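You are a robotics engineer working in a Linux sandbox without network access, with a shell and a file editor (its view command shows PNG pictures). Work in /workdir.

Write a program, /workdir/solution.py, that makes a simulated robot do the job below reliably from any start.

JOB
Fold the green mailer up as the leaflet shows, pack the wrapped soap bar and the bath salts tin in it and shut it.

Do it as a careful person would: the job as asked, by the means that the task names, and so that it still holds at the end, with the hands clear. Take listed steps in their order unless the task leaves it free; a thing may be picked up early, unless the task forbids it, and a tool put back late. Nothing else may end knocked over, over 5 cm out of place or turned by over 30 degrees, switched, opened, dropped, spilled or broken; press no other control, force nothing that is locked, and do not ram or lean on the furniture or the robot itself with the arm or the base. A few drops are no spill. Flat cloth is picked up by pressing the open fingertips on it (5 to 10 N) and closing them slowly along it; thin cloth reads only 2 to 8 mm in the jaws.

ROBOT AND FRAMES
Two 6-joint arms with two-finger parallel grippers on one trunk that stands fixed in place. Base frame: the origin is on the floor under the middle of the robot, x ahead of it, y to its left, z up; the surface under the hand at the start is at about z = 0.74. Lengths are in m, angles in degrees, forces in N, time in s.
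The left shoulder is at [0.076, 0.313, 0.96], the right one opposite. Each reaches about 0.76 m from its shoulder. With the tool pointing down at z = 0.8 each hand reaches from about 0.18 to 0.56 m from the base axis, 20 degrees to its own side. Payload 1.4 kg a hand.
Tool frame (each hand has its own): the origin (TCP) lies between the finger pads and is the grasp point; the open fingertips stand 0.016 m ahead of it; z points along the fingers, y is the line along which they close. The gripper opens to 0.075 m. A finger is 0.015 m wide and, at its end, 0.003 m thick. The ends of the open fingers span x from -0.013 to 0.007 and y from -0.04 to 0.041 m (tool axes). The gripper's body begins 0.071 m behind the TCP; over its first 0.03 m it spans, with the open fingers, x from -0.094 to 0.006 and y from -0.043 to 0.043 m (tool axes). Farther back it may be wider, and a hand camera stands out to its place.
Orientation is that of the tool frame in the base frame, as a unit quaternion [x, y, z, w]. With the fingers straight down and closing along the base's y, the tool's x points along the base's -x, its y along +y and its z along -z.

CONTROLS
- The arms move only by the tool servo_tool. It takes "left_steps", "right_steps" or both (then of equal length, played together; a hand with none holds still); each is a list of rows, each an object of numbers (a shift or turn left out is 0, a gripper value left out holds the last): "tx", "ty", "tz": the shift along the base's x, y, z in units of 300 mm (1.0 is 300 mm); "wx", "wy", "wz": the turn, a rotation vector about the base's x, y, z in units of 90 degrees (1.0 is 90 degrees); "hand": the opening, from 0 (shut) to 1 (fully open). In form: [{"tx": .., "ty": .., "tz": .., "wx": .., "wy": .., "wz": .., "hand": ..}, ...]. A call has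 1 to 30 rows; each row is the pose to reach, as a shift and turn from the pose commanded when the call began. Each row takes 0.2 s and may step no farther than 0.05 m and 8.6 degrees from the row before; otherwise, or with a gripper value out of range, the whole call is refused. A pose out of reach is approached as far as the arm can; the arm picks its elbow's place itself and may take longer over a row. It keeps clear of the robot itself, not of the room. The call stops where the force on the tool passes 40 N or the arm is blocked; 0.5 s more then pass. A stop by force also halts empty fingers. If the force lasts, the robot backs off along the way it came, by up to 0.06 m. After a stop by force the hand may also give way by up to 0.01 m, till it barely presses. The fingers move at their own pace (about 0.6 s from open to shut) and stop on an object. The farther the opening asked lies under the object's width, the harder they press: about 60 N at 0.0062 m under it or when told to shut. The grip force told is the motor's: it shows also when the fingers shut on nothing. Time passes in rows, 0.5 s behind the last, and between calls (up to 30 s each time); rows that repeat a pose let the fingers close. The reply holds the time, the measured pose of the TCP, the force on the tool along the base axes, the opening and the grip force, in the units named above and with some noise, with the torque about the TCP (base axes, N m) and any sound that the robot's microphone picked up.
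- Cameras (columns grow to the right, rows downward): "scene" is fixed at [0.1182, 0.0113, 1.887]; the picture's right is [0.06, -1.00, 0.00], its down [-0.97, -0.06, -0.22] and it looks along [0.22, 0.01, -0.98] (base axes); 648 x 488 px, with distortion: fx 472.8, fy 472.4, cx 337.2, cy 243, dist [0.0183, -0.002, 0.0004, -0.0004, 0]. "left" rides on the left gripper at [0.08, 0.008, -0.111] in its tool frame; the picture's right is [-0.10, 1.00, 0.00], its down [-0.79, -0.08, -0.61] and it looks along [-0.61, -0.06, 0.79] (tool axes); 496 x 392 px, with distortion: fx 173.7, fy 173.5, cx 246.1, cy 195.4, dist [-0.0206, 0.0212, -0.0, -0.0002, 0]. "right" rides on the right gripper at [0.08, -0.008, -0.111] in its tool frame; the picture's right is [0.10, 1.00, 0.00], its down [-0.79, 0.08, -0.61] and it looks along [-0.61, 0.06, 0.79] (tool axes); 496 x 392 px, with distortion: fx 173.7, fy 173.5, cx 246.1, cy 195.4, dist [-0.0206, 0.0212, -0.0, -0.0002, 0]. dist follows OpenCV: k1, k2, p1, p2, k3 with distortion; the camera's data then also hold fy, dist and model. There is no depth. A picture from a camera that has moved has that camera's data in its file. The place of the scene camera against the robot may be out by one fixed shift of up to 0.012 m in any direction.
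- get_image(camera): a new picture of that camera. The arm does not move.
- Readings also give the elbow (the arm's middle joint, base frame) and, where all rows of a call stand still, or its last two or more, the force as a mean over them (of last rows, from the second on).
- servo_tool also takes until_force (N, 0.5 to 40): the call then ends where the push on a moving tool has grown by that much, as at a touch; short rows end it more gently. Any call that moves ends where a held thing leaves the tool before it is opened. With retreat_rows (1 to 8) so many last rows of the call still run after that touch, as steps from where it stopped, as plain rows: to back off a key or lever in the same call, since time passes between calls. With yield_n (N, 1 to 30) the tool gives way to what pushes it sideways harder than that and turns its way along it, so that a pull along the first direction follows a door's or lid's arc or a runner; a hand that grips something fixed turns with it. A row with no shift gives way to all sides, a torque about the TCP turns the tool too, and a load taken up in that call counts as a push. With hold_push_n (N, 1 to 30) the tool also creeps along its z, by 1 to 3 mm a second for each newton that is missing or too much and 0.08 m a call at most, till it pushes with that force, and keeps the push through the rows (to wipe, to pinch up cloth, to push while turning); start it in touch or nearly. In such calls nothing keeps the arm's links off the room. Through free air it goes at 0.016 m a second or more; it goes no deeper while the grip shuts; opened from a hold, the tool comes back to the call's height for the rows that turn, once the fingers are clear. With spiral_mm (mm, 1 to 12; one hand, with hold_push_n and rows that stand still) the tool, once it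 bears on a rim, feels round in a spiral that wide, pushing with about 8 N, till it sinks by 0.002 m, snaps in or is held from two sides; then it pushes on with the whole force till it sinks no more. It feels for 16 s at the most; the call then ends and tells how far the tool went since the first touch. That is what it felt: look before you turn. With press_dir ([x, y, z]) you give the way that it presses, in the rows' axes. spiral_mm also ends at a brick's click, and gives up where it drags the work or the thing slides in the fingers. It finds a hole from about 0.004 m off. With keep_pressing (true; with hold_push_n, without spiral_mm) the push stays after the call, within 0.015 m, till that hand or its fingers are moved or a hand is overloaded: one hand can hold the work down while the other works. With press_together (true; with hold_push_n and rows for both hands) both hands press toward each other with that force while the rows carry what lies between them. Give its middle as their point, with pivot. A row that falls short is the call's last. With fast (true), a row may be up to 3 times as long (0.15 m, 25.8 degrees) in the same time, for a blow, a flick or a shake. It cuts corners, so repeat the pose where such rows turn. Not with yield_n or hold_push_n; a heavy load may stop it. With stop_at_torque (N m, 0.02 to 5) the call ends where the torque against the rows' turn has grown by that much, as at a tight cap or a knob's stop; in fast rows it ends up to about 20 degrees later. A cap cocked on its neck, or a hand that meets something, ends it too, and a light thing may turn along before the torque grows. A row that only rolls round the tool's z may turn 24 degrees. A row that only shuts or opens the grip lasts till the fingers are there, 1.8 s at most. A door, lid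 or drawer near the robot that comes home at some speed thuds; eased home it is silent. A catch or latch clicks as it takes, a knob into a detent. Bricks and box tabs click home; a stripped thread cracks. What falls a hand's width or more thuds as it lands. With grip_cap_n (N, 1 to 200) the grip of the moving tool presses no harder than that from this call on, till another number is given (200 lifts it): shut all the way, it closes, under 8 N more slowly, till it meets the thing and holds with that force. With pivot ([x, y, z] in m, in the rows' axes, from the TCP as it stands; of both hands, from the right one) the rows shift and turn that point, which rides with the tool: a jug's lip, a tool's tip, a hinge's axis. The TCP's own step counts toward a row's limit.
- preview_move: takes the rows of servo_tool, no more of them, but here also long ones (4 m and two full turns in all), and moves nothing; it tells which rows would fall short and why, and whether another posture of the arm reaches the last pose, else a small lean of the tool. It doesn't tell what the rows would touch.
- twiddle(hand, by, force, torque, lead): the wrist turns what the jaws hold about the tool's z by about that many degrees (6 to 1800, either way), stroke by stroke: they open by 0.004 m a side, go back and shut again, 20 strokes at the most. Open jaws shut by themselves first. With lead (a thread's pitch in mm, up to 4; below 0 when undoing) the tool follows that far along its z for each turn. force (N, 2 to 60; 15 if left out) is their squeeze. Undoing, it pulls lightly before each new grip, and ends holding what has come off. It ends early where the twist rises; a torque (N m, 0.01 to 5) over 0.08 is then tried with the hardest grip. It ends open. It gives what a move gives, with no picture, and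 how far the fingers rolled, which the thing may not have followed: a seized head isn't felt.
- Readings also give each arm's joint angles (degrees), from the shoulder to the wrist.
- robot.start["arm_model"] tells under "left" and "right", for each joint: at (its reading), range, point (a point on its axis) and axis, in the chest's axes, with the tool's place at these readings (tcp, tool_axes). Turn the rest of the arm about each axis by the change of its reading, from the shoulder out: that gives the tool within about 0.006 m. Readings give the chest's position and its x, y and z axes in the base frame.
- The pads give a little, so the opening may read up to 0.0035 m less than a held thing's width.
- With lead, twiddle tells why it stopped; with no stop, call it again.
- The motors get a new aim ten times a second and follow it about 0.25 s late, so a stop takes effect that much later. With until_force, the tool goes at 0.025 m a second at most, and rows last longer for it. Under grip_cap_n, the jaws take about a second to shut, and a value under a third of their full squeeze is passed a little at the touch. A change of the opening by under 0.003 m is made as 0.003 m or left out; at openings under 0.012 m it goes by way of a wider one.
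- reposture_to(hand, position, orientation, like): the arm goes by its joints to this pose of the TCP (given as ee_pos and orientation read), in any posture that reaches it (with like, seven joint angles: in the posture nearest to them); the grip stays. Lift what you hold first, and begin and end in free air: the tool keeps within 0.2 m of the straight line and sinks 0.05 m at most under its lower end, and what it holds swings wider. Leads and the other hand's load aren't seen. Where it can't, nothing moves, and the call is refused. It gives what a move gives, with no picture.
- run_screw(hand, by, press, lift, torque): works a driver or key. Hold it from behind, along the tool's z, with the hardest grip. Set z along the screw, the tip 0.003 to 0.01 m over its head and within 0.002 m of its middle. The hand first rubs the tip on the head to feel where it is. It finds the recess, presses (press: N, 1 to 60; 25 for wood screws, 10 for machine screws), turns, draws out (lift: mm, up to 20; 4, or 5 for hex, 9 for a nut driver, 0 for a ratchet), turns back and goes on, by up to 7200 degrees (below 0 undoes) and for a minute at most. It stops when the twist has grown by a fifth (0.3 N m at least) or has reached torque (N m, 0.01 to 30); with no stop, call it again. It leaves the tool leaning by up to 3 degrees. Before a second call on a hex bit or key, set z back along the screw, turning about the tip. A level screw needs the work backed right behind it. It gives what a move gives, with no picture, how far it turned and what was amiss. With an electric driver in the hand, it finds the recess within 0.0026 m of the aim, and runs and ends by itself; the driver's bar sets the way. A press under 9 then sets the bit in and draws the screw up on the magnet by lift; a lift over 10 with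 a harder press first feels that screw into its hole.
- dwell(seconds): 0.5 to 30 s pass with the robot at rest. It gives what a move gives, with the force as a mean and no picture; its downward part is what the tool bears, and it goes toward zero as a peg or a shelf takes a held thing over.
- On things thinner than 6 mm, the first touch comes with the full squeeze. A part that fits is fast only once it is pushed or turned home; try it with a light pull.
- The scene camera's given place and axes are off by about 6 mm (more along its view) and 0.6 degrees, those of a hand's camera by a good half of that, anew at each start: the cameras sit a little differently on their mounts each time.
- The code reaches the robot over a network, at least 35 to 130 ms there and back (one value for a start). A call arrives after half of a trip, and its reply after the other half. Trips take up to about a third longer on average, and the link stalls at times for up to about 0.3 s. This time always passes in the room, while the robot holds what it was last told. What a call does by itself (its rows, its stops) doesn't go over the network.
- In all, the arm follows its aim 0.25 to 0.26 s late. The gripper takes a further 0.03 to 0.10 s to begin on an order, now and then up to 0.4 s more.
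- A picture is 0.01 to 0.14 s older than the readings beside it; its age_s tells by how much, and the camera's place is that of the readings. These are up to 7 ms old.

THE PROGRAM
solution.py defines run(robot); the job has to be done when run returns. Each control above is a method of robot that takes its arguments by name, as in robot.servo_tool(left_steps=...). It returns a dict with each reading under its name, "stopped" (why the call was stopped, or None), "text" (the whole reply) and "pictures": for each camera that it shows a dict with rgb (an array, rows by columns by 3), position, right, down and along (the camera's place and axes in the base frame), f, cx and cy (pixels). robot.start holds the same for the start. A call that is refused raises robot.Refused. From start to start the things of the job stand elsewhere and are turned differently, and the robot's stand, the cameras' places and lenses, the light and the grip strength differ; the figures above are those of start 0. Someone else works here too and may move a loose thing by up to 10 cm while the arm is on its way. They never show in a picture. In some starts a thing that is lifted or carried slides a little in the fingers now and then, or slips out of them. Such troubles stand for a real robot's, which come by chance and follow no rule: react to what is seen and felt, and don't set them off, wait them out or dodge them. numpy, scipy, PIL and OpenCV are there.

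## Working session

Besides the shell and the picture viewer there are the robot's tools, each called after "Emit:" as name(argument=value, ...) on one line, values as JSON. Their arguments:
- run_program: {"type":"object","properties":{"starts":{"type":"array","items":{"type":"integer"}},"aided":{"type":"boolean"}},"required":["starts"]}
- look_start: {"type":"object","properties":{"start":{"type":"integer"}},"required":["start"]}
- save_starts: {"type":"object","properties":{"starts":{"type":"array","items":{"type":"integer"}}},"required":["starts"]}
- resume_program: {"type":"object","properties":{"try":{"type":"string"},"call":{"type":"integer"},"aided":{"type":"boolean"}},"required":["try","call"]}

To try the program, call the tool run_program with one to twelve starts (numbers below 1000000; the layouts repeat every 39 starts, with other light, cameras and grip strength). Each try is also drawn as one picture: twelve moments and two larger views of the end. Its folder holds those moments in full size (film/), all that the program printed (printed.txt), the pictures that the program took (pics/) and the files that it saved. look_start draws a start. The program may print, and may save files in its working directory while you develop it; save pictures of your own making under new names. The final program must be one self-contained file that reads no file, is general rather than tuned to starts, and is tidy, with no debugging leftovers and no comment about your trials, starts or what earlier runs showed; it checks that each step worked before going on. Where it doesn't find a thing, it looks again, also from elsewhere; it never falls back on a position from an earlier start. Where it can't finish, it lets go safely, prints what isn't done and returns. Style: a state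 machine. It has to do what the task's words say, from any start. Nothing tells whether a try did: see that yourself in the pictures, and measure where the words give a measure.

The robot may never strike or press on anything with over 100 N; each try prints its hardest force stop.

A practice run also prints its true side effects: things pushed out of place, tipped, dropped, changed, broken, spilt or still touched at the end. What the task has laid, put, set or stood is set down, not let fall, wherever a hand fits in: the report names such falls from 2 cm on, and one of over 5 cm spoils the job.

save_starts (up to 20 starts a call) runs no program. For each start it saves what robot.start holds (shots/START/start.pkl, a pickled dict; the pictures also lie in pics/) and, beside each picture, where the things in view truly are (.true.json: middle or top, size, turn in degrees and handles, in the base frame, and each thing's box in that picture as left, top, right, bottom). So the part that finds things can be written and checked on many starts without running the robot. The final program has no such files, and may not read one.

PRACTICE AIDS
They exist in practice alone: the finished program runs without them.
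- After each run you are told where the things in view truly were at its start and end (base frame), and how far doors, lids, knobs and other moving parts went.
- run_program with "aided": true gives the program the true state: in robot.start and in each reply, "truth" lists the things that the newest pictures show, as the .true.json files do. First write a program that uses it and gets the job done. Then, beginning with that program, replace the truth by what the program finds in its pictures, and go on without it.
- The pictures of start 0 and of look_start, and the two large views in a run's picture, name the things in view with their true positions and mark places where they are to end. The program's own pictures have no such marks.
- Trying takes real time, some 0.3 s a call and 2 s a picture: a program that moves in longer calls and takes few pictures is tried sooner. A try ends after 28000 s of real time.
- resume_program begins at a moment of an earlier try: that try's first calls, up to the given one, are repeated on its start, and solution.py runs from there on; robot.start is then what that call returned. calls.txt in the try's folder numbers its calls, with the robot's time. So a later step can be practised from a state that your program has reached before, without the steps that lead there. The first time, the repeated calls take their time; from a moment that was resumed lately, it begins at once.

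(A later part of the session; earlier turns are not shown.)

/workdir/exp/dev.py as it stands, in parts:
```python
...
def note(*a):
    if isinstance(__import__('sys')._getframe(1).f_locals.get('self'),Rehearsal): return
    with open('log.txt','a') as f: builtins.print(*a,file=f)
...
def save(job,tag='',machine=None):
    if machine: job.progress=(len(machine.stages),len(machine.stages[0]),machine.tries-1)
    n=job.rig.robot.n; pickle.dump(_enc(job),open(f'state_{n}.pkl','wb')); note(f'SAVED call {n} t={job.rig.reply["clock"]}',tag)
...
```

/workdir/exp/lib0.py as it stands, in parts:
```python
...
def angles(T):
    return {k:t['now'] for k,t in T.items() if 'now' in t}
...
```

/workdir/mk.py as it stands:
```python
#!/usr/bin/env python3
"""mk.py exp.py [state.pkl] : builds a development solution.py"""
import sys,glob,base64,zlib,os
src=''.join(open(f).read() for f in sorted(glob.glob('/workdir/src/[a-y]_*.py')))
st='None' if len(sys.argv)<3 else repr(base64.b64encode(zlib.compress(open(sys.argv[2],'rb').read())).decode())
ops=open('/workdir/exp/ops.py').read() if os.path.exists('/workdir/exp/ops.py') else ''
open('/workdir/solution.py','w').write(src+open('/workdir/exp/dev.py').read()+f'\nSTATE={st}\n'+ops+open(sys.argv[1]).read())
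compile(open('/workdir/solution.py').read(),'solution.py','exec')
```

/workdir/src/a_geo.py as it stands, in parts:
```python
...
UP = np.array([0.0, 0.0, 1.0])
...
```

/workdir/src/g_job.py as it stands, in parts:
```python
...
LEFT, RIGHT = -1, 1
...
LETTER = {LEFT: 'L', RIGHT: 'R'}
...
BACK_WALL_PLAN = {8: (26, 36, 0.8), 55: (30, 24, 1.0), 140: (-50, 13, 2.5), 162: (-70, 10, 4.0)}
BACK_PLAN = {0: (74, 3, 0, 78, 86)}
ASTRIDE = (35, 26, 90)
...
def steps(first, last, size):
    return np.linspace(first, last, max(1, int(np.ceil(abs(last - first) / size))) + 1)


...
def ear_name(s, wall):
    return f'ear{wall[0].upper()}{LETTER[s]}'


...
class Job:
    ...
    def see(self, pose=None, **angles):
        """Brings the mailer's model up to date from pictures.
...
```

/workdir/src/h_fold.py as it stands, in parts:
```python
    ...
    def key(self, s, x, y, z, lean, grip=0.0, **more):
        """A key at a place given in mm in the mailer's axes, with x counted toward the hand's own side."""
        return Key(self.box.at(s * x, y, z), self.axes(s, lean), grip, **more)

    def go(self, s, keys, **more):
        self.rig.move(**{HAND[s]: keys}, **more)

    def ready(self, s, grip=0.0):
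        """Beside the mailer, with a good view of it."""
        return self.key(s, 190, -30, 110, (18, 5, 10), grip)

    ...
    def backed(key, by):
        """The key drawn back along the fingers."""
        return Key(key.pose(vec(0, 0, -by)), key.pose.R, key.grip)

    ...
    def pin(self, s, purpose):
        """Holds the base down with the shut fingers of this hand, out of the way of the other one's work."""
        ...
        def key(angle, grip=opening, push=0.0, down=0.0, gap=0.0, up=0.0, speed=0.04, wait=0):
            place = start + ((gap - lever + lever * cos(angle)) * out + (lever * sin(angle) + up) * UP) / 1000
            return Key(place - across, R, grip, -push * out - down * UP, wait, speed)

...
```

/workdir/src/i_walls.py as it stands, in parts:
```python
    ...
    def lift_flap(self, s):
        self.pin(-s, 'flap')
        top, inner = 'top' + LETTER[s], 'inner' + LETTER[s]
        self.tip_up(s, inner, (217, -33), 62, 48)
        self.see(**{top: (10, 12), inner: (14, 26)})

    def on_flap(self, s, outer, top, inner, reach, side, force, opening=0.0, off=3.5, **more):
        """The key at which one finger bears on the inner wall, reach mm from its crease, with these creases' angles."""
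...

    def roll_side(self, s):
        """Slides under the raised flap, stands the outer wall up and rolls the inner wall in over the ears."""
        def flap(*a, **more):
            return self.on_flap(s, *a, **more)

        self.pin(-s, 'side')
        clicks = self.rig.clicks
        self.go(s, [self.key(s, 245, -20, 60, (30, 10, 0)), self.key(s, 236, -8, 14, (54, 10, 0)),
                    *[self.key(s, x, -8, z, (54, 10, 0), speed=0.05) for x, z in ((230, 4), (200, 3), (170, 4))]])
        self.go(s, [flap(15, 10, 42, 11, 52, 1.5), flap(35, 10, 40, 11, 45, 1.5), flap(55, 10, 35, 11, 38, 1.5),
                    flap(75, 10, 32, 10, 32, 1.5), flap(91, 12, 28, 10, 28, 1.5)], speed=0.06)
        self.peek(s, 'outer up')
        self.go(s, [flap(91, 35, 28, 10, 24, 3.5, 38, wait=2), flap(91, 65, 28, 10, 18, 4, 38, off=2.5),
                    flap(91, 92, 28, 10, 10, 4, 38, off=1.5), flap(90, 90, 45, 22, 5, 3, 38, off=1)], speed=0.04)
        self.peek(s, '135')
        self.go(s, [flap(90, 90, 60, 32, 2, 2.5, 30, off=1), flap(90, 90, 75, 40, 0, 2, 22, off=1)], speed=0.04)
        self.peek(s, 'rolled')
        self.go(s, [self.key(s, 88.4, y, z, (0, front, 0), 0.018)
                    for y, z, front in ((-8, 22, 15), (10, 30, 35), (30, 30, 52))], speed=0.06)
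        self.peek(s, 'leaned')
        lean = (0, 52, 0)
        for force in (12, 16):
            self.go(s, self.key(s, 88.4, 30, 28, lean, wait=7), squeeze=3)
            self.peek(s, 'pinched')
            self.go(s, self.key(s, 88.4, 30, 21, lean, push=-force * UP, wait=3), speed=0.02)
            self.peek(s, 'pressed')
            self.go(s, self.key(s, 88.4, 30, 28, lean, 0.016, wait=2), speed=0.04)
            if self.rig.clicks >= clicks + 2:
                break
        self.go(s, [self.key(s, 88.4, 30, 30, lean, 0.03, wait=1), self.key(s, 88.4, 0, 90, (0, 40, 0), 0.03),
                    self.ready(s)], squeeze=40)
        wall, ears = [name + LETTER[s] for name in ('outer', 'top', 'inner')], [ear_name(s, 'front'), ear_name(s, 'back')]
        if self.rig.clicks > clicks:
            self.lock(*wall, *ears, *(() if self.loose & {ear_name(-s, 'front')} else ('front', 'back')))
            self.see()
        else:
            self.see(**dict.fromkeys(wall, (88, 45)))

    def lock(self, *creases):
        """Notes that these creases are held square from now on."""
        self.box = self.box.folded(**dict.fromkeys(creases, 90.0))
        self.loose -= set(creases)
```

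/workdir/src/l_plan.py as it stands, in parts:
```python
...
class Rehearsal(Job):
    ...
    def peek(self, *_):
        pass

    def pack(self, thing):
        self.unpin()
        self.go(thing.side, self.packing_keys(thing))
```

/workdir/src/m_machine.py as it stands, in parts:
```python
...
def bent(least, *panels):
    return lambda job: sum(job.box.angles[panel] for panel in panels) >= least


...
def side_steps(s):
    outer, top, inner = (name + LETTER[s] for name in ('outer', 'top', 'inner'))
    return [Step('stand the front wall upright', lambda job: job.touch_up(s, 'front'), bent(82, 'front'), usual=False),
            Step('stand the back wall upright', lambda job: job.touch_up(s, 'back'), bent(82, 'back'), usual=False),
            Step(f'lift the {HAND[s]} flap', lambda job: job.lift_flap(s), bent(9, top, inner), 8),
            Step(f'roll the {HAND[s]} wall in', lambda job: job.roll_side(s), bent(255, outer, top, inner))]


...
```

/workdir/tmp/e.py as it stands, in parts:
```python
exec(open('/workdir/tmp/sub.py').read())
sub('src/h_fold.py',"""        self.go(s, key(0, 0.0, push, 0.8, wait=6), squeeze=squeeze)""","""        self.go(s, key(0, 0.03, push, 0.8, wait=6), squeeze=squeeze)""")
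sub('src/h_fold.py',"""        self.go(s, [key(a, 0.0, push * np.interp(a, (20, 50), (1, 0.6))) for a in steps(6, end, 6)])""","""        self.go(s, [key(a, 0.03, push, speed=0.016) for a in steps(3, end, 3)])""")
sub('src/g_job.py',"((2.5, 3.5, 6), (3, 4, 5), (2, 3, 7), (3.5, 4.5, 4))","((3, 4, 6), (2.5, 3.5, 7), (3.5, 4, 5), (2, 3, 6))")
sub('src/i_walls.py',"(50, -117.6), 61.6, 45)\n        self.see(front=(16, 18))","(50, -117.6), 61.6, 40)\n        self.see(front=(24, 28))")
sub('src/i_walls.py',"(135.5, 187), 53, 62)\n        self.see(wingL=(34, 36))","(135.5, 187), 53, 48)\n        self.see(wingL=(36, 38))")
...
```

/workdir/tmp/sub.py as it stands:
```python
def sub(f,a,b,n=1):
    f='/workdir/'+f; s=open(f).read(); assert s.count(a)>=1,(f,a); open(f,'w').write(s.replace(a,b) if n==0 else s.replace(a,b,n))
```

```bash
cd /workdir && cat > exp/e87.py <<'E'
def main(job):
    self=job; s=RIGHT
    def flap(*a, **more): return self.on_flap(s, *a, **more)
    self.pin(-s, 'side')
    clicks = self.rig.clicks
    self.go(s, [self.key(s, 245, -20, 60, (30, 10, 0)), self.key(s, 236, -8, 14, (54, 10, 0)),
                *[self.key(s, x, -8, z, (54, 10, 0), speed=0.05) for x, z in ((230, 4), (200, 3), (170, 4))]])
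    self.go(s, [flap(15, 10, 42, 11, 52, 1.5), flap(35, 10, 40, 9, 50, 1.5), flap(48, 10, 35, 7, 48, 1.5, 14), flap(60, 10, 32, 5, 46, 1.5, 28),
                flap(75, 10, 30, 4, 45, 1.5, 28, off=2), flap(91, 10, 28, 3, 42, 1.5, 28, off=1)], speed=0.06)
    self.peek(s, 'outer up')
    for top,inner,side,force in ((25,35,38,6),(50,40,32,9.5),(75,42,22,10.5),(95,45,14,10.5)):
        self.go(s, flap(90,top,inner,4,side,force,28,off=0.6,wait=1), speed=0.04); self.peek(s,f'arc {top}')
    self.go(s, [flap(90, 90, 58, 22, 6, 4, 28, off=1)], speed=0.04)
    self.peek(s, '148')
    self.go(s, [flap(90, 90, 68, 32, 2, 2.5, 28, off=1), flap(90, 90, 78, 40, 0, 2, 22, off=1)], speed=0.04)
    self.peek(s, 'rolled')
    self.go(s, self.key(s, 88.4, -8, 18, (0,12,0), 0.018), speed=0.04); self.peek(s,'low')
    self.go(s, self.key(s, 88.4, -8, 18, (0,12,0), wait=7), squeeze=3); self.peek(s,'pinched')
    note('clicks',self.rig.clicks-clicks)
    self.go(s, self.key(s, 88.4, -8, 18, (0,12,0), wait=7), squeeze=20); self.peek(s,'pinched hard')
    note('clicks',self.rig.clicks-clicks)
    save(job)
E
./mk.py exp/e87.py runs/109_start12/state_417.pkl
```

```text
(no output)
```

Emit:
resume_program(try="109_start12", call=417, aided=true)

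```text
start 12: the program ran to its end; ended at 815 s after 26 calls; force stops 0; side effects: pillow box is still touched; pillow box right side is still touched; pillow box right inner is still touched; picture: runs/112_start12/film.png
truly, at the start (base frame, m): green mailer middle [0.404, -0.074, 0.741], turned -128.0 degrees; wrapped soap bar middle [0.568, 0.067, 0.751], turned 30.0 degrees; green mailer inside top [0.407, -0.077, 0.742], turned -128.0 degrees; bath salts tin middle [0.5, -0.297, 0.751], turned -143.0 degrees; green mailer right inner wall middle [0.288, -0.223, 0.741], turned to -0.0 degrees (shut 90.0, open 0.0); green mailer right lid wing middle [0.476, -0.264, 0.741], turned to -0.0 degrees (shut 90.0, open 0.0); green mailer right wall top middle [0.308, -0.197, 0.741], turned to -0.0 degrees (shut 90.0, open 0.0); green mailer right back ear middle [0.402, -0.216, 0.741], turned to 0.0 degrees (shut 90.0, open 0.0); leaflet middle [0.69, -0.486, 0.873], turned -102.0 degrees; green mailer right outer wall middle [0.329, -0.17, 0.741], turned to -0.0 degrees (shut 90.0, open 0.0)
truly, at the end (base frame, m): green mailer middle [0.374, 0.006, 0.741], turned -86.0 degrees; wrapped soap bar middle [0.495, 0.473, 0.749], turned 6.0 degrees; green mailer inside top [0.378, 0.006, 0.742], turned -86.0 degrees; bath salts tin middle [0.384, -0.467, 0.749], turned -123.0 degrees; green mailer right inner wall middle [0.379, -0.072, 0.773], turned to 73.8 degrees (shut 90.0, open 0.0); green mailer right outer wall middle [0.38, -0.085, 0.772], turned to 89.9 degrees (shut 90.0, open 0.0); green mailer right front ear middle [0.349, -0.084, 0.77], turned to 89.5 degrees (shut 90.0, open 0.0); green mailer right wall top middle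 [0.38, -0.082, 0.803], turned to 92.2 degrees (shut 90.0, open 0.0); green mailer left front ear middle [0.338, 0.095, 0.77], turned to 83.6 degrees (shut 90.0, open 0.0); green mailer right back ear middle [0.411, -0.08, 0.771], turned to 89.5 degrees (shut 90.0, open 0.0); green mailer front wall middle [0.319, 0.003, 0.772], turned to 91.1 degrees (shut 90.0, open 0.0); green mailer left back ear middle [0.4, 0.097, 0.771], turned to 88.1 degrees (shut 90.0, open 0.0); green mailer left outer wall middle [0.367, 0.128, 0.741], turned to 0.0 degrees (shut 90.0, open 0.0); green mailer back wall middle [0.431, 0.01, 0.772], turned to 89.3 degrees (shut 90.0, open 0.0); green mailer left wall top middle [0.365, 0.161, 0.741], turned to -0.0 degrees (shut 90.0, open 0.0); green mailer right lid wing middle [0.47, -0.094, 0.848], turned to 0.2 degrees (shut 90.0, open 0.0)
truly, parts that move: green mailer right inner wall turns from 90 (shut) to 0 (open) degrees: -0 at the start, -0 to 73.8 on the way, 73.8 at the end; green mailer right lid wing turns from 90 (shut) to 0 (open) degrees: -0 at the start, -0 to 0.2 on the way, 0.2 at the end; green mailer right wall top turns from 90 (shut) to 0 (open) degrees: -0 at the start, -0 to 101.5 on the way, 92.2 at the end; green mailer right back ear turns from 90 (shut) to 0 (open) degrees: 0 at the start, 0 to 90.2 on the way, 89.5 at the end; green mailer right outer wall turns from 90 (shut) to 0 (open) degrees: -0 at the start, -0 to 90.5 on the way, 89.9 at the end; green mailer left front ear turns from 90 (shut) to 0 (open) degrees: 83.7 at the start, 83.6 to 83.7 on the way, 83.6 at the end; green mailer front wall turns from 90 (shut) to 0 (open) degrees: 91.8 at the start, 91.1 to 91.8 on the way, 91.1 at the end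; green mailer left back ear turns from 90 (shut) to 0 (open) degrees: 88.1 at the start, 88.1 to 88.1 on the way, 88.1 at the end
```

```bash
cd /workdir && DROP="wingL|lid|earFL|earBL" ./rl runs/112_start12
```

```text
[422] SEE 0.92 [0.366 0.005] -88.1 off [-0.4 0.8 0.] err [1.5 1.1 -0.3] front=90(-2) back=93(+2) topR=2(-1) innerR=24(+2) earFR=91(+1) earBR=86
[425] . outer up 0.374,0.006,-87.0 front=92 back=89 outerR=90 topR=11 innerR=31 earFR=90 earBR=90 | [96.7 -6.7 62.1] err [-0.7 1.4 1.6] F [2.7, -3.1, -0.6] w 0.0279
[427] . arc 25 0.374,0.006,-86.0 front=92 back=89 outerR=90 topR=17 innerR=36 earFR=90 earBR=90 | [95.4 -7.4 62.] err [-1.2 1.2 1.5] F [-0.1, -5.8, 1.9] w 0.0279
[429] . arc 50 0.374,0.006,-87.0 front=92 back=89 outerR=90 topR=65 innerR=36 earFR=90 earBR=90 | [93.5 -8.1 57.5] err [-1.7 1.5 -1.] F [0.9, -2.8, 3.0] w 0.0281
[431] . arc 75 0.374,0.006,-87.0 front=91 back=89 outerR=89 topR=101 innerR=52 earFR=90 earBR=90 | [96.8 -11.3 48.1] err [-4.3 -1.6 -8.7] F [-1.1, 0.8, 5.1] w 0.0283
[433] . arc 95 0.374,0.006,-87.0 front=91 back=89 outerR=89 topR=102 innerR=62 earFR=90 earBR=90 | [100.2 -12.8 47.3] err [-5.4 -3.8 -8.3] F [-1.4, 2.2, 6.4] w 0.0285
[435] . 148 0.374,0.006,-87.0 front=91 back=89 outerR=89 topR=100 innerR=64 earFR=90 earBR=90 | [93.8 -13.1 37.5] err [-5.2 -6.5 -5.] F [-3.0, -1.9, 2.0] w 0.0281
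[437] . rolled 0.374,0.006,-87.0 front=91 back=89 outerR=89 topR=100 innerR=64 earFR=90 earBR=90 | [86.1 -9.9 24.4] err [-2. 1.5 1.3] F [-3.2, -2.1, 2.9] w 0.0222
[439] . low 0.374,0.006,-86.0 front=91 back=89 outerR=89 topR=100 innerR=64 earFR=90 earBR=90 | [82.7 -9.2 22.3] err [-1.4 5.7 4.3] F [-1.1, 1.7, 4.6] w 0.0184
[441] . pinched 0.374,0.006,-86.0 front=91 back=89 outerR=89 topR=96 innerR=69 earFR=90 earBR=90 | [82.9 -9.2 22.] err [-1.3 5.4 4.] F [-0.4, 0.8, 5.4] w 0.0169
clicks 0
[443] . pinched hard 0.374,0.006,-86.0 front=91 back=89 outerR=90 topR=92 innerR=74 earFR=90 earBR=90 | [82.9 -9.1 22.] err [-1.2 5.4 4.] F [-0.3, 0.7, 5.6] w 0.0161
clicks 0
```

```bash
cd /workdir && ls runs/112_start12/*.pkl && cat > exp/e88.py <<'E'
def main(job):
    self=job; s=RIGHT
    clicks = self.rig.clicks
    self.go(s, self.key(s, 80, -8, 20, (0,12,0), 0.027, wait=2), speed=0.04); self.peek(s,'opened')
    self.go(s, self.key(s, 79, -8, 6, (0,8,0), 0.027), speed=0.04); self.peek(s,'low')
    for cap,x in ((10,84),(20,86),(40,88),(60,88)):
        self.go(s, self.key(s, x, -8, 6, (0,8,0), wait=7), squeeze=cap); self.peek(s,f'pinched {cap}')
        note('clicks',self.rig.clicks-clicks)
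        if self.rig.clicks>clicks: break
    self.go(s, self.key(s, 88, -8, 8, (0,8,0), 0.027, wait=2), speed=0.04); self.peek(s,'opened')
    self.go(s, self.key(s, 88, -8, 90, (0,8,0), 0.027, wait=2), speed=0.08); self.peek(s,'up')
E
./mk.py exp/e88.py runs/112_start12/state_443.pkl
```

```text
runs/112_start12/see_0422.pkl
runs/112_start12/state_443.pkl
```

Emit:
resume_program(try="112_start12", call=443, aided=true)

```text
start 12: the program ran to its end; ended at 832 s after 16 calls; force stops 0; side effects: pillow box is still touched; picture: runs/113_start12/film.png
truly, at the start (base frame, m): green mailer middle [0.404, -0.074, 0.741], turned -128.0 degrees; wrapped soap bar middle [0.568, 0.067, 0.751], turned 30.0 degrees; green mailer inside top [0.407, -0.077, 0.742], turned -128.0 degrees; bath salts tin middle [0.5, -0.297, 0.751], turned -143.0 degrees; green mailer right inner wall middle [0.288, -0.223, 0.741], turned to -0.0 degrees (shut 90.0, open 0.0); green mailer right lid wing middle [0.476, -0.264, 0.741], turned to -0.0 degrees (shut 90.0, open 0.0); green mailer right wall top middle [0.308, -0.197, 0.741], turned to -0.0 degrees (shut 90.0, open 0.0); green mailer right back ear middle [0.402, -0.216, 0.741], turned to 0.0 degrees (shut 90.0, open 0.0); leaflet middle [0.69, -0.486, 0.873], turned -102.0 degrees; green mailer right outer wall middle [0.329, -0.17, 0.741], turned to -0.0 degrees (shut 90.0, open 0.0)
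truly, at the end (base frame, m): green mailer middle [0.374, 0.006, 0.741], turned -86.0 degrees; wrapped soap bar middle [0.495, 0.473, 0.749], turned 6.0 degrees; green mailer inside top [0.378, 0.006, 0.742], turned -86.0 degrees; bath salts tin middle [0.384, -0.467, 0.749], turned -123.0 degrees; green mailer left front ear middle [0.338, 0.095, 0.77], turned to 83.6 degrees (shut 90.0, open 0.0); green mailer right wall top middle [0.38, -0.082, 0.804], turned to 73.0 degrees (shut 90.0, open 0.0); green mailer front wall middle [0.319, 0.003, 0.772], turned to 91.1 degrees (shut 90.0, open 0.0); green mailer left back ear middle [0.401, 0.097, 0.771], turned to 88.1 degrees (shut 90.0, open 0.0); green mailer right inner wall middle [0.379, -0.079, 0.774], turned to 105.1 degrees (shut 90.0, open 0.0); green mailer right outer wall middle [0.38, -0.085, 0.772], turned to 89.7 degrees (shut 90.0, open 0.0); green mailer left outer wall middle [0.367, 0.128, 0.741], turned to 0.0 degrees (shut 90.0, open 0.0); green mailer right front ear middle [0.349, -0.084, 0.77], turned to 89.5 degrees (shut 90.0, open 0.0); green mailer right back ear middle [0.412, -0.08, 0.771], turned to 89.5 degrees (shut 90.0, open 0.0); green mailer back wall middle [0.431, 0.01, 0.772], turned to 88.2 degrees (shut 90.0, open 0.0); green mailer right lid wing middle [0.472, -0.094, 0.848], turned to 0.2 degrees (shut 90.0, open 0.0); green mailer left wall top middle [0.365, 0.161, 0.741], turned to -0.0 degrees (shut 90.0, open 0.0)
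truly, parts that move: green mailer right inner wall turns from 90 (shut) to 0 (open) degrees: -0 at the start, -0 to 107.4 on the way, 105.1 at the end; green mailer right lid wing turns from 90 (shut) to 0 (open) degrees: -0 at the start, -0 to 0.2 on the way, 0.2 at the end; green mailer right wall top turns from 90 (shut) to 0 (open) degrees: -0 at the start, -0 to 101.5 on the way, 73 at the end; green mailer right back ear turns from 90 (shut) to 0 (open) degrees: 0 at the start, 0 to 90.2 on the way, 89.5 at the end; green mailer right outer wall turns from 90 (shut) to 0 (open) degrees: -0 at the start, -0 to 90.5 on the way, 89.7 at the end; green mailer left front ear turns from 90 (shut) to 0 (open) degrees: 83.7 at the start, 83.6 to 83.7 on the way, 83.6 at the end; green mailer front wall turns from 90 (shut) to 0 (open) degrees: 91.8 at the start, 91.1 to 91.8 on the way, 91.1 at the end; green mailer left back ear turns from 90 (shut) to 0 (open) degrees: 88.1 at the start, 88.1 to 88.1 on the way, 88.1 at the end
```

```bash
cd /workdir && DROP="wingL|lid|earFL|earBL" ./rl runs/113_start12
```

```text
[445] . opened 0.374,0.006,-86.0 front=91 back=89 outerR=89 topR=92 innerR=63 earFR=90 earBR=90 | [77.8 -5.8 20.9] err [2.1 2.3 0.9] F [-3.7, -3.9, 1.5] w 0.0271
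[447] . low 0.374,0.006,-86.0 front=91 back=89 outerR=89 topR=96 innerR=64 earFR=90 earBR=90 | [77.5 -6.6 7.1] err [1.4 1.5 1.1] F [-4.9, -2.4, 1.6] w 0.0271
[449] . pinched 10 0.374,0.006,-86.0 front=91 back=88 outerR=90 topR=76 innerR=98 earFR=90 earBR=90 | [83.9 -7.3 7.8] err [0.7 0.1 1.8] F [1.9, -0.2, 0.5] w 0.0124
clicks 0
[451] . pinched 20 0.374,0.006,-86.0 front=91 back=88 outerR=90 topR=73 innerR=107 earFR=90 earBR=90 | [87.3 -7.5 7.3] err [0.5 -1.3 1.3] F [3.5, 1.0, 5.2] w 0.0058
clicks 0
[453] . pinched 40 0.374,0.006,-86.0 front=91 back=88 outerR=90 topR=73 innerR=107 earFR=90 earBR=90 | [87.9 -6.9 7.8] err [1.1 0.1 1.8] F [3.9, 3.1, -0.1] w 0.0056
clicks 0
[455] . pinched 60 0.374,0.006,-86.0 front=91 back=88 outerR=90 topR=73 innerR=107 earFR=90 earBR=90 | [87.7 -6.9 7.8] err [1.1 0.3 1.8] F [6.2, 2.1, 0.2] w 0.0054
clicks 0
[457] . opened 0.374,0.006,-86.0 front=91 back=88 outerR=90 topR=73 innerR=105 earFR=90 earBR=90 | [87.5 -7. 7.1] err [1. 0.5 -0.9] F [2.7, 1.8, -1.4] w 0.0274
[459] . up 0.374,0.006,-86.0 front=91 back=88 outerR=90 topR=73 innerR=105 earFR=90 earBR=90 | [88.9 -7.1 89.4] err [0.9 -0.8 -0.6] F [-0.6, -0.3, -2.8] w 0.0274
```

```bash
cd /workdir && cat > exp/e88.py <<'E'
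def main(job):
    self=job; s=RIGHT
    clicks = self.rig.clicks
    lean=(0,0,-50)
    self.go(s, [self.key(s, 88, -4, 80, lean, wait=3), self.key(s, 88, -4, 66, lean, speed=0.04)], squeeze=40); self.peek(s,'over')
    for force in (5,10,15,20,25):
        self.go(s, self.key(s, 88, -4, 64, lean, push=-force*UP, wait=3), speed=0.02); self.peek(s,f'pressed {force}')
        note('clicks',self.rig.clicks-clicks)
        if self.rig.clicks>clicks+1: break
    self.go(s, self.key(s, 88, -8, 90, lean), speed=0.08); self.peek(s,'up')
E
./mk.py exp/e88.py runs/113_start12/state_459.pkl
```

```text
(no output)
```

Emit:
resume_program(try="113_start12", call=459, aided=true)

```text
start 12: the program ran to its end; ended at 845 s after 14 calls; force stops 0; side effects: pillow box is still touched; picture: runs/114_start12/film.png
truly, at the start (base frame, m): green mailer middle [0.404, -0.074, 0.741], turned -128.0 degrees; wrapped soap bar middle [0.568, 0.067, 0.751], turned 30.0 degrees; green mailer inside top [0.407, -0.077, 0.742], turned -128.0 degrees; bath salts tin middle [0.5, -0.297, 0.751], turned -143.0 degrees; green mailer right inner wall middle [0.288, -0.223, 0.741], turned to -0.0 degrees (shut 90.0, open 0.0); green mailer right lid wing middle [0.476, -0.264, 0.741], turned to -0.0 degrees (shut 90.0, open 0.0); green mailer right wall top middle [0.308, -0.197, 0.741], turned to -0.0 degrees (shut 90.0, open 0.0); green mailer right back ear middle [0.402, -0.216, 0.741], turned to 0.0 degrees (shut 90.0, open 0.0); leaflet middle [0.69, -0.486, 0.873], turned -102.0 degrees; green mailer right outer wall middle [0.329, -0.17, 0.741], turned to -0.0 degrees (shut 90.0, open 0.0)
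truly, at the end (base frame, m): green mailer middle [0.374, 0.006, 0.741], turned -87.0 degrees; wrapped soap bar middle [0.495, 0.473, 0.749], turned 6.0 degrees; green mailer inside top [0.378, 0.006, 0.742], turned -87.0 degrees; bath salts tin middle [0.384, -0.467, 0.749], turned -123.0 degrees; green mailer left front ear middle [0.338, 0.095, 0.77], turned to 83.6 degrees (shut 90.0, open 0.0); green mailer right wall top middle [0.38, -0.083, 0.804], turned to 73.1 degrees (shut 90.0, open 0.0); green mailer front wall middle [0.319, 0.003, 0.772], turned to 91.1 degrees (shut 90.0, open 0.0); green mailer left back ear middle [0.401, 0.097, 0.771], turned to 88.1 degrees (shut 90.0, open 0.0); green mailer left outer wall middle [0.367, 0.128, 0.741], turned to 0.0 degrees (shut 90.0, open 0.0); green mailer right inner wall middle [0.379, -0.079, 0.774], turned to 105.0 degrees (shut 90.0, open 0.0); green mailer right outer wall middle [0.38, -0.085, 0.772], turned to 89.7 degrees (shut 90.0, open 0.0); green mailer back wall middle [0.431, 0.01, 0.772], turned to 88.2 degrees (shut 90.0, open 0.0); green mailer right lid wing middle [0.472, -0.094, 0.848], turned to 0.2 degrees (shut 90.0, open 0.0); green mailer left wall top middle [0.365, 0.161, 0.741], turned to -0.0 degrees (shut 90.0, open 0.0); green mailer lid middle [0.465, 0.012, 0.847], turned to -35.4 degrees (shut 90.0, open 0.0); green mailer left inner wall middle [0.363, 0.194, 0.741], turned to 0.0 degrees (shut 90.0, open 0.0)
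truly, parts that move: green mailer right inner wall turns from 90 (shut) to 0 (open) degrees: -0 at the start, -0 to 107.4 on the way, 105 at the end; green mailer right lid wing turns from 90 (shut) to 0 (open) degrees: -0 at the start, -0 to 0.2 on the way, 0.2 at the end; green mailer right wall top turns from 90 (shut) to 0 (open) degrees: -0 at the start, -0 to 96.5 on the way, 73.1 at the end; green mailer right back ear turns from 90 (shut) to 0 (open) degrees: 0 at the start, 0 to 0 on the way, 0 at the end; green mailer right outer wall turns from 90 (shut) to 0 (open) degrees: -0 at the start, -0 to 90 on the way, 89.7 at the end; green mailer right front ear turns from 90 (shut) to 0 (open) degrees: 89.5 at the start, 89.5 to 89.6 on the way, 89.5 at the end; green mailer left front ear turns from 90 (shut) to 0 (open) degrees: 83.6 at the start, 83.6 to 83.6 on the way, 83.6 at the end; green mailer front wall turns from 90 (shut) to 0 (open) degrees: 91.1 at the start, 91.1 to 91.1 on the way, 91.1 at the end
```

```bash
cd /workdir && DROP="wingL|lid|earFL|earBL" ./rl runs/114_start12
```

```text
[461] . over 0.374,0.006,-86.0 front=91 back=88 outerR=90 topR=73 innerR=105 | [86.4 -4.6 65.9] err [-0.7 1.6 -0.1] F [0.4, 0.6, 1.7] w 0.0
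[463] . pressed 5 0.374,0.006,-86.0 front=91 back=88 outerR=90 topR=73 innerR=105 | [86.9 -4.6 64.] err [-0.7 1.1 -0.] F [-4.7, -2.5, 4.3] w 0.0
clicks 0
[465] . pressed 10 0.374,0.006,-86.0 front=91 back=88 outerR=90 topR=73 innerR=105 | [86. -5.1 63.5] err [-1.1 1.9 -0.5] F [-2.4, -2.7, 10.6] w 0.0
clicks 0
[467] . pressed 15 0.374,0.006,-86.0 front=91 back=88 outerR=90 topR=73 innerR=105 | [86.9 -5.9 62.8] err [-1.9 1.1 -1.2] F [2.7, 2.2, 13.2] w 0.0
clicks 0
[469] . pressed 20 0.374,0.006,-86.0 front=91 back=88 outerR=90 topR=73 innerR=105 | [86.7 -5.9 62.1] err [-2. 1.2 -1.9] F [-2.4, 0.0, 20.1] w 0.0
clicks 0
[471] . pressed 25 0.374,0.006,-86.0 front=91 back=88 outerR=90 topR=74 innerR=105 | [87.7 -8.4 60.4] err [-4.4 0.2 -3.6] F [2.5, 1.9, 21.7] w 0.0
clicks 0
[473] . up 0.374,0.006,-87.0 front=91 back=88 outerR=90 topR=73 innerR=105 | [87.6 -6.1 91.6] err [1.8 0.5 1.6] F [-0.4, -0.9, -2.1] w 0.0
```

```bash
cd /workdir && cat > exp/e88.py <<'E'
def main(job):
    self=job; s=RIGHT
    clicks = self.rig.clicks
    lean=(0,8,0)
    for cap,force in ((3,8),(6,14),(10,22),(15,28)):
        self.go(s, [self.key(s, 88, -8, 16, lean, 0.024, wait=1)], speed=0.08)
        self.go(s, self.key(s, 88, -8, 16, lean, wait=8), squeeze=cap); self.peek(s,f'pinched {cap}')
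        self.go(s, self.key(s, 88, -8, 12, lean, push=-force*UP, wait=3), speed=0.01); self.peek(s,f'pressed {force}')
        note('clicks',self.rig.clicks-clicks, self.rig.reply['right_gripper_force'])
        self.go(s, self.key(s, 88, -8, 12, lean, 0.02, wait=2), speed=0.04); self.peek(s,f'opened')
        if self.rig.clicks>clicks: break
    self.go(s, self.key(s, 88, -8, 90, lean, 0.024), speed=0.08); self.peek(s,'up')
E
./mk.py exp/e88.py runs/113_start12/state_459.pkl
```

```text
(no output)
```

Emit:
resume_program(try="113_start12", call=459, aided=true)

```text
start 12: the program ran to its end; ended at 842 s after 9 calls; force stops 0; side effects: pillow box is still touched; picture: runs/115_start12/film.png
truly, at the start (base frame, m): green mailer middle [0.404, -0.074, 0.741], turned -128.0 degrees; wrapped soap bar middle [0.568, 0.067, 0.751], turned 30.0 degrees; green mailer inside top [0.407, -0.077, 0.742], turned -128.0 degrees; bath salts tin middle [0.5, -0.297, 0.751], turned -143.0 degrees; green mailer right inner wall middle [0.288, -0.223, 0.741], turned to -0.0 degrees (shut 90.0, open 0.0); green mailer right lid wing middle [0.476, -0.264, 0.741], turned to -0.0 degrees (shut 90.0, open 0.0); green mailer right wall top middle [0.308, -0.197, 0.741], turned to -0.0 degrees (shut 90.0, open 0.0); green mailer right back ear middle [0.402, -0.216, 0.741], turned to 0.0 degrees (shut 90.0, open 0.0); leaflet middle [0.69, -0.486, 0.873], turned -102.0 degrees; green mailer right outer wall middle [0.329, -0.17, 0.741], turned to -0.0 degrees (shut 90.0, open 0.0)
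truly, at the end (base frame, m): green mailer middle [0.374, 0.006, 0.741], turned -87.0 degrees; wrapped soap bar middle [0.495, 0.473, 0.749], turned 6.0 degrees; green mailer inside top [0.378, 0.006, 0.742], turned -87.0 degrees; bath salts tin middle [0.384, -0.467, 0.749], turned -123.0 degrees; green mailer left front ear middle [0.338, 0.095, 0.77], turned to 83.6 degrees (shut 90.0, open 0.0); green mailer right wall top middle [0.38, -0.083, 0.803], turned to 88.0 degrees (shut 90.0, open 0.0); green mailer front wall middle [0.319, 0.003, 0.772], turned to 91.1 degrees (shut 90.0, open 0.0); green mailer left back ear middle [0.401, 0.097, 0.771], turned to 88.1 degrees (shut 90.0, open 0.0); green mailer right inner wall middle [0.379, -0.08, 0.773], turned to 92.4 degrees (shut 90.0, open 0.0); green mailer right outer wall middle [0.38, -0.085, 0.772], turned to 89.6 degrees (shut 90.0, open 0.0); green mailer left outer wall middle [0.367, 0.128, 0.741], turned to 0.0 degrees (shut 90.0, open 0.0); green mailer right front ear middle [0.349, -0.084, 0.77], turned to 89.5 degrees (shut 90.0, open 0.0); green mailer back wall middle [0.431, 0.009, 0.772], turned to 88.2 degrees (shut 90.0, open 0.0); green mailer right lid wing middle [0.472, -0.094, 0.848], turned to 0.2 degrees (shut 90.0, open 0.0); green mailer left wall top middle [0.365, 0.161, 0.741], turned to -0.0 degrees (shut 90.0, open 0.0); green mailer lid middle [0.465, 0.012, 0.847], turned to -35.4 degrees (shut 90.0, open 0.0)
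truly, parts that move: green mailer right inner wall turns from 90 (shut) to 0 (open) degrees: -0 at the start, -0 to 106.9 on the way, 92.4 at the end; green mailer right lid wing turns from 90 (shut) to 0 (open) degrees: -0 at the start, -0 to 0.2 on the way, 0.2 at the end; green mailer right wall top turns from 90 (shut) to 0 (open) degrees: -0 at the start, -0 to 88 on the way, 88 at the end; green mailer right back ear turns from 90 (shut) to 0 (open) degrees: 0 at the start, 0 to 0 on the way, 0 at the end; green mailer right outer wall turns from 90 (shut) to 0 (open) degrees: -0 at the start, -0 to 89.8 on the way, 89.6 at the end; green mailer left front ear turns from 90 (shut) to 0 (open) degrees: 83.6 at the start, 83.6 to 83.6 on the way, 83.6 at the end; green mailer front wall turns from 90 (shut) to 0 (open) degrees: 91.1 at the start, 91.1 to 91.1 on the way, 91.1 at the end; green mailer left back ear turns from 90 (shut) to 0 (open) degrees: 88.1 at the start, 88.1 to 88.1 on the way, 88.1 at the end
```

```bash
cd /workdir && DROP="wingL|lid|earFL|earBL" ./rl runs/115_start12
```

```text
[462] . pinched 3 0.374,0.006,-87.0 front=91 back=88 outerR=90 topR=73 innerR=107 earFR=90 | [88.5 -7.7 15.5] err [0.3 -0.5 -0.5] F [3.1, 1.9, 0.1] w 0.0063
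 TEXT 463 heard: click, click
[464] . pressed 8 0.374,0.006,-87.0 front=91 back=88 outerR=90 topR=88 innerR=92 earFR=90 | [87.8 -9.5 12.7] err [-1.5 0.1 0.7] F [-1.0, 0.8, 10.9] w 0.0063
clicks 2 6.8
[466] . opened 0.374,0.006,-87.0 front=91 back=88 outerR=90 topR=88 innerR=92 earFR=90 | [91.5 -13.5 4.] err [-5.3 -3.7 -8.] F [-0.6, -1.6, 0.5] w 0.0203
[468] . up 0.374,0.006,-87.0 front=91 back=88 outerR=90 topR=88 innerR=92 earFR=90 | [89.4 -6.4 88.2] err [1.6 -1.3 -1.8] F [-0.6, -0.2, -2.6] w 0.0243
```

```bash
cd /workdir && mkdir -p old/src_115 && cp src/*.py old/src_115/ && python3 - <<'E'
import re
p='/workdir/src/i_walls.py'; s=open(p).read()
a=s.index("    def roll_side(self, s):"); b=s.index("    def lock(self")
new='''    def roll_side(self, s):
        """Stands the outer wall up and rolls the inner wall in over the ears, till the tabs click."""
        def flap(*a, **more):
            return self.on_flap(s, *a, **more)

        self.pin(-s, 'side')
        wall = [name + LETTER[s] for name in ('outer', 'top', 'inner')]
        rest = self.box.angles[wall[0]]
        if rest < 18:                             # slide under the raised flap and lift it
            self.go(s, [self.key(s, 245, -20, 60, (30, 10, 0)), self.key(s, 236, -8, 14, (54, 10, 0)),
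                        *[self.key(s, x, -8, z, (54, 10, 0), speed=0.05) for x, z in ((230, 4), (200, 3), (170, 4))]])
            self.go(s, [flap(15, 10, 42, 11, 52, 1.5), flap(35, 10, 40, 9, 50, 1.5), flap(48, 10, 35, 7, 48, 1.5, 14),
                        flap(60, 10, 32, 5, 46, 1.5, 28), flap(75, 10, 30, 4, 45, 1.5, 28, off=2),
                        flap(91, 10, 28, 3, 42, 1.5, 28, off=1)], speed=0.06)
        elif rest < 80:                           # it has sprung back half way: push it up by its face
            behind = flap(rest - 10, 0, 0, -12, 54, 0, off=8)
            self.go(s, [self.backed(behind, 0.05), behind])
            self.go(s, [*[flap(a, 0, 0, -12, 50, 1.5, 28 * (a > 60), off=4) for a in steps(rest, 91, 12)],
                        flap(91, 0, 0, -6, 45, 2, 28, off=1), flap(91, 35, 25, 2, 42, 3, 28, off=1)], speed=0.06)
        if rest < 80:                             # the narrow top only bends if it is pushed close to its crease
            self.peek(s, 'outer up')
            self.go(s, [flap(90, top, inner, 4, side, force, 28, off=0.6, wait=2)
                        for top, inner, side, force in TOP_ARC], speed=0.04)
            self.peek(s, 'arc')
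            self.go(s, [flap(90, 90, 58, 22, 6, 4, 28, off=1), flap(90, 90, 68, 32, 2, 2.5, 28, off=1),
                        self.key(s, 80, -8, 12, (0, 8, 0), 0.028)], speed=0.04)
            self.peek(s, 'rolled')
        else:
            self.go(s, [self.key(s, 84, -8, z, (0, 8, 0), 0.036, speed=speed) for z, speed in ((95, None), (12, 0.06))])
        if self.seat_tabs(s):
            ears = [ear_name(s, 'front'), ear_name(s, 'back')]
            self.lock(*wall, *ears, *(() if self.loose & {ear_name(-s, 'front')} else ('front', 'back')))
            self.see()
        else:
            self.see(**dict.fromkeys(wall, (70, 45)))

    def seat_tabs(self, s):
        """Astride the rolled wall: pinches the tabs over their slots and drags them down.  Tells whether they clicked."""
        def key(z, grip=0.0, **more):
            return self.key(s, 88, -8, z, (0, 8, 0), grip, **more)

        clicks = self.rig.clicks
        for hard, light, force in ((22, 3, 8), (35, 6, 14), (50, 10, 20)):
            self.go(s, key(10, wait=7), speed=0.03, squeeze=hard)
            self.peek(s, 'pinched')
            self.go(s, [key(10, 0.016, wait=1), key(18, 0.016)], speed=0.05)
            self.go(s, key(18, wait=7), squeeze=light)
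            self.go(s, [key(14, push=-force * UP, wait=2), key(14)], speed=0.01)
            self.peek(s, 'dragged')
            self.go(s, key(14, 0.022, wait=2))
            if self.rig.clicks > clicks:
                break
        self.go(s, [key(85, 0.026, speed=0.1), self.ready(s)], squeeze=40)
        return self.rig.clicks > clicks

'''
s=s[:a]+new+s[b:]
open(p,'w').write(s)
exec(open('/workdir/tmp/sub.py').read())
sub('src/g_job.py',"BACK_PLAN = {0","TOP_ARC = ((25, 35, 38, 6), (50, 40, 32, 9.5), (75, 42, 22, 11.5), (95, 45, 14, 12.5))    # top, inner wall, lean, push\nBACK_PLAN = {0")
sub('src/m_machine.py',"bent(255, outer, top, inner))]","lambda job: job.locked(top), 4)]")
sub('src/m_machine.py',"    outer, top, inner = (name + LETTER[s] for name in ('outer', 'top', 'inner'))\n","    top, inner = 'top' + LETTER[s], 'inner' + LETTER[s]\n")
sub('src/i_walls.py',"        self.loose -= set(creases)\n","        self.loose -= set(creases)\n\n    def locked(self, crease):\n        return self.box.angles[crease] == 90 and crease not in self.loose\n")
sub('src/l_plan.py',"    def pack(self, thing):","    def seat_tabs(self, s):\n        super().seat_tabs(s)\n        return True\n\n    def pack(self, thing):")
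E
cat > exp/e88.py <<'E'
def main(job):
    job.roll_side(RIGHT); note('locked',job.locked('topR'))
E
./mk.py exp/e88.py runs/109_start12/state_448.pkl
```

```text
(no output)
```

Emit:
resume_program(try="109_start12", call=448, aided=true)

```text
start 12: the program ran to its end; ended at 871 s after 26 calls; force stops 1, the hardest at 40 N; side effects: pillow box is still touched; pillow box right roll is still touched; picture: runs/116_start12/film.png
truly, at the start (base frame, m): green mailer middle [0.404, -0.074, 0.741], turned -128.0 degrees; wrapped soap bar middle [0.568, 0.067, 0.751], turned 30.0 degrees; green mailer inside top [0.407, -0.077, 0.742], turned -128.0 degrees; bath salts tin middle [0.5, -0.297, 0.751], turned -143.0 degrees; green mailer right inner wall middle [0.288, -0.223, 0.741], turned to -0.0 degrees (shut 90.0, open 0.0); green mailer right lid wing middle [0.476, -0.264, 0.741], turned to -0.0 degrees (shut 90.0, open 0.0); green mailer right wall top middle [0.308, -0.197, 0.741], turned to -0.0 degrees (shut 90.0, open 0.0); green mailer right back ear middle [0.402, -0.216, 0.741], turned to 0.0 degrees (shut 90.0, open 0.0); leaflet middle [0.69, -0.486, 0.873], turned -102.0 degrees; green mailer right outer wall middle [0.329, -0.17, 0.741], turned to -0.0 degrees (shut 90.0, open 0.0)
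truly, at the end (base frame, m): green mailer middle [0.375, 0.012, 0.741], turned -87.0 degrees; wrapped soap bar middle [0.495, 0.473, 0.749], turned 6.0 degrees; green mailer inside top [0.379, 0.012, 0.742], turned -87.0 degrees; bath salts tin middle [0.384, -0.467, 0.749], turned -123.0 degrees; green mailer right outer wall middle [0.38, -0.078, 0.772], turned to 90.6 degrees (shut 90.0, open 0.0); green mailer right front ear middle [0.349, -0.073, 0.77], turned to 100.9 degrees (shut 90.0, open 0.0); green mailer left front ear middle [0.339, 0.101, 0.77], turned to 83.5 degrees (shut 90.0, open 0.0); green mailer right wall top middle [0.38, -0.077, 0.805], turned to 33.3 degrees (shut 90.0, open 0.0); green mailer front wall middle [0.319, 0.009, 0.772], turned to 90.6 degrees (shut 90.0, open 0.0); green mailer right back ear middle [0.413, -0.073, 0.772], turned to 94.0 degrees (shut 90.0, open 0.0); green mailer left back ear middle [0.403, 0.103, 0.772], turned to 87.9 degrees (shut 90.0, open 0.0); green mailer right inner wall middle [0.378, -0.046, 0.797], turned to 74.3 degrees (shut 90.0, open 0.0); green mailer left outer wall middle [0.368, 0.134, 0.741], turned to 0.0 degrees (shut 90.0, open 0.0); green mailer back wall middle [0.433, 0.015, 0.772], turned to 86.1 degrees (shut 90.0, open 0.0); green mailer left wall top middle [0.366, 0.167, 0.741], turned to -0.0 degrees (shut 90.0, open 0.0); green mailer left inner wall middle [0.364, 0.2, 0.741], turned to 0.0 degrees (shut 90.0, open 0.0)
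truly, parts that move: green mailer right inner wall turns from 90 (shut) to 0 (open) degrees: -0 at the start, -0 to 128.7 on the way, 74.3 at the end; green mailer right lid wing turns from 90 (shut) to 0 (open) degrees: -0 at the start, -0.9 to 0.2 on the way, -0.9 at the end; green mailer right wall top turns from 90 (shut) to 0 (open) degrees: -0 at the start, -0 to 61.3 on the way, 33.3 at the end; green mailer right back ear turns from 90 (shut) to 0 (open) degrees: 0 at the start, 0 to 102.8 on the way, 94 at the end; green mailer right outer wall turns from 90 (shut) to 0 (open) degrees: -0 at the start, -0 to 90.9 on the way, 90.6 at the end; green mailer left front ear turns from 90 (shut) to 0 (open) degrees: 83.7 at the start, 83.5 to 83.7 on the way, 83.5 at the end; green mailer front wall turns from 90 (shut) to 0 (open) degrees: 91.8 at the start, 90.6 to 91.8 on the way, 90.6 at the end; green mailer left back ear turns from 90 (shut) to 0 (open) degrees: 88.1 at the start, 87.9 to 88.1 on the way, 87.9 at the end
```

```bash
cd /workdir && DROP="wingL|lid|earFL|earBL" ./rl runs/116_start12
```

```text
[451] . outer up 0.375,0.006,-86.0 front=91 back=89 outerR=90 topR=32 innerR=75 earFR=91 earBR=90 | [102.3 -6.7 50.3] err [-0.3 -6.3 -8.2] F [0.2, -3.8, -2.7] w 0.0278
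[453] . arc 0.375,0.006,-86.0 front=91 back=89 outerR=56 topR=32 innerR=75 earFR=90 earBR=87 | [148. -45.3 24.9] err [-35.4 -53.2 -30.7] F [-3.7, -2.0, 1.5] w 0.0281
[455] . rolled 0.375,0.006,-86.0 front=91 back=89 outerR=91 topR=34 innerR=75 earFR=100 earBR=100 | [117.2 -24.6 29.5] err [-14.7 -38. 17.5] F [-4.1, -12.6, 13.7] w 0.0271
[457] . pinched 0.375,0.006,-86.0 front=91 back=89 outerR=90 topR=33 innerR=74 earFR=94 earBR=94 | [104.9 -14.2 20.1] err [-5.3 -17.2 10.1] F [0.9, -2.6, 5.5] w 0.0
[461] . dragged 0.375,0.007,-86.0 front=91 back=88 outerR=90 topR=33 innerR=74 earFR=94 earBR=93 | [109. -13. 14.4] err [-4. -21.2 0.4] F [-1.5, -6.8, 4.3] w 0.0
[464] . pinched 0.375,0.007,-86.0 front=91 back=88 outerR=91 topR=34 innerR=74 earFR=97 earBR=96 | [108.9 -10.7 13.9] err [-1.6 -21. 3.9] F [3.1, -4.0, 7.4] w 0.0
[468] . dragged 0.375,0.008,-87.0 front=91 back=87 outerR=91 topR=34 innerR=74 earFR=101 earBR=96 wingR=-1 | [115.2 -18.4 3.] err [-9.1 -27.7 -11.] F [0.5, -5.0, 1.1] w 0.0
[471] . pinched 0.375,0.011,-87.0 front=91 back=86 outerR=91 topR=34 innerR=74 earFR=107 earBR=96 wingR=-1 | [108.4 -13.8 8.5] err [-4.8 -20.7 -1.5] F [0.8, -4.7, -1.1] w 0.0
 TEXT 474 stopped in row 5 (right hand): the force on the tool passed its limit at 40 N (the readings are from after the stop)
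 ~~~~^^^^^
 ~~~~~~~~~~~~~~^^^
<run_path>.Trouble: a move was stopped: stopped in row 5 (right hand): the force on the tool passed its limit at 40 N (the readings are from after the stop)
```

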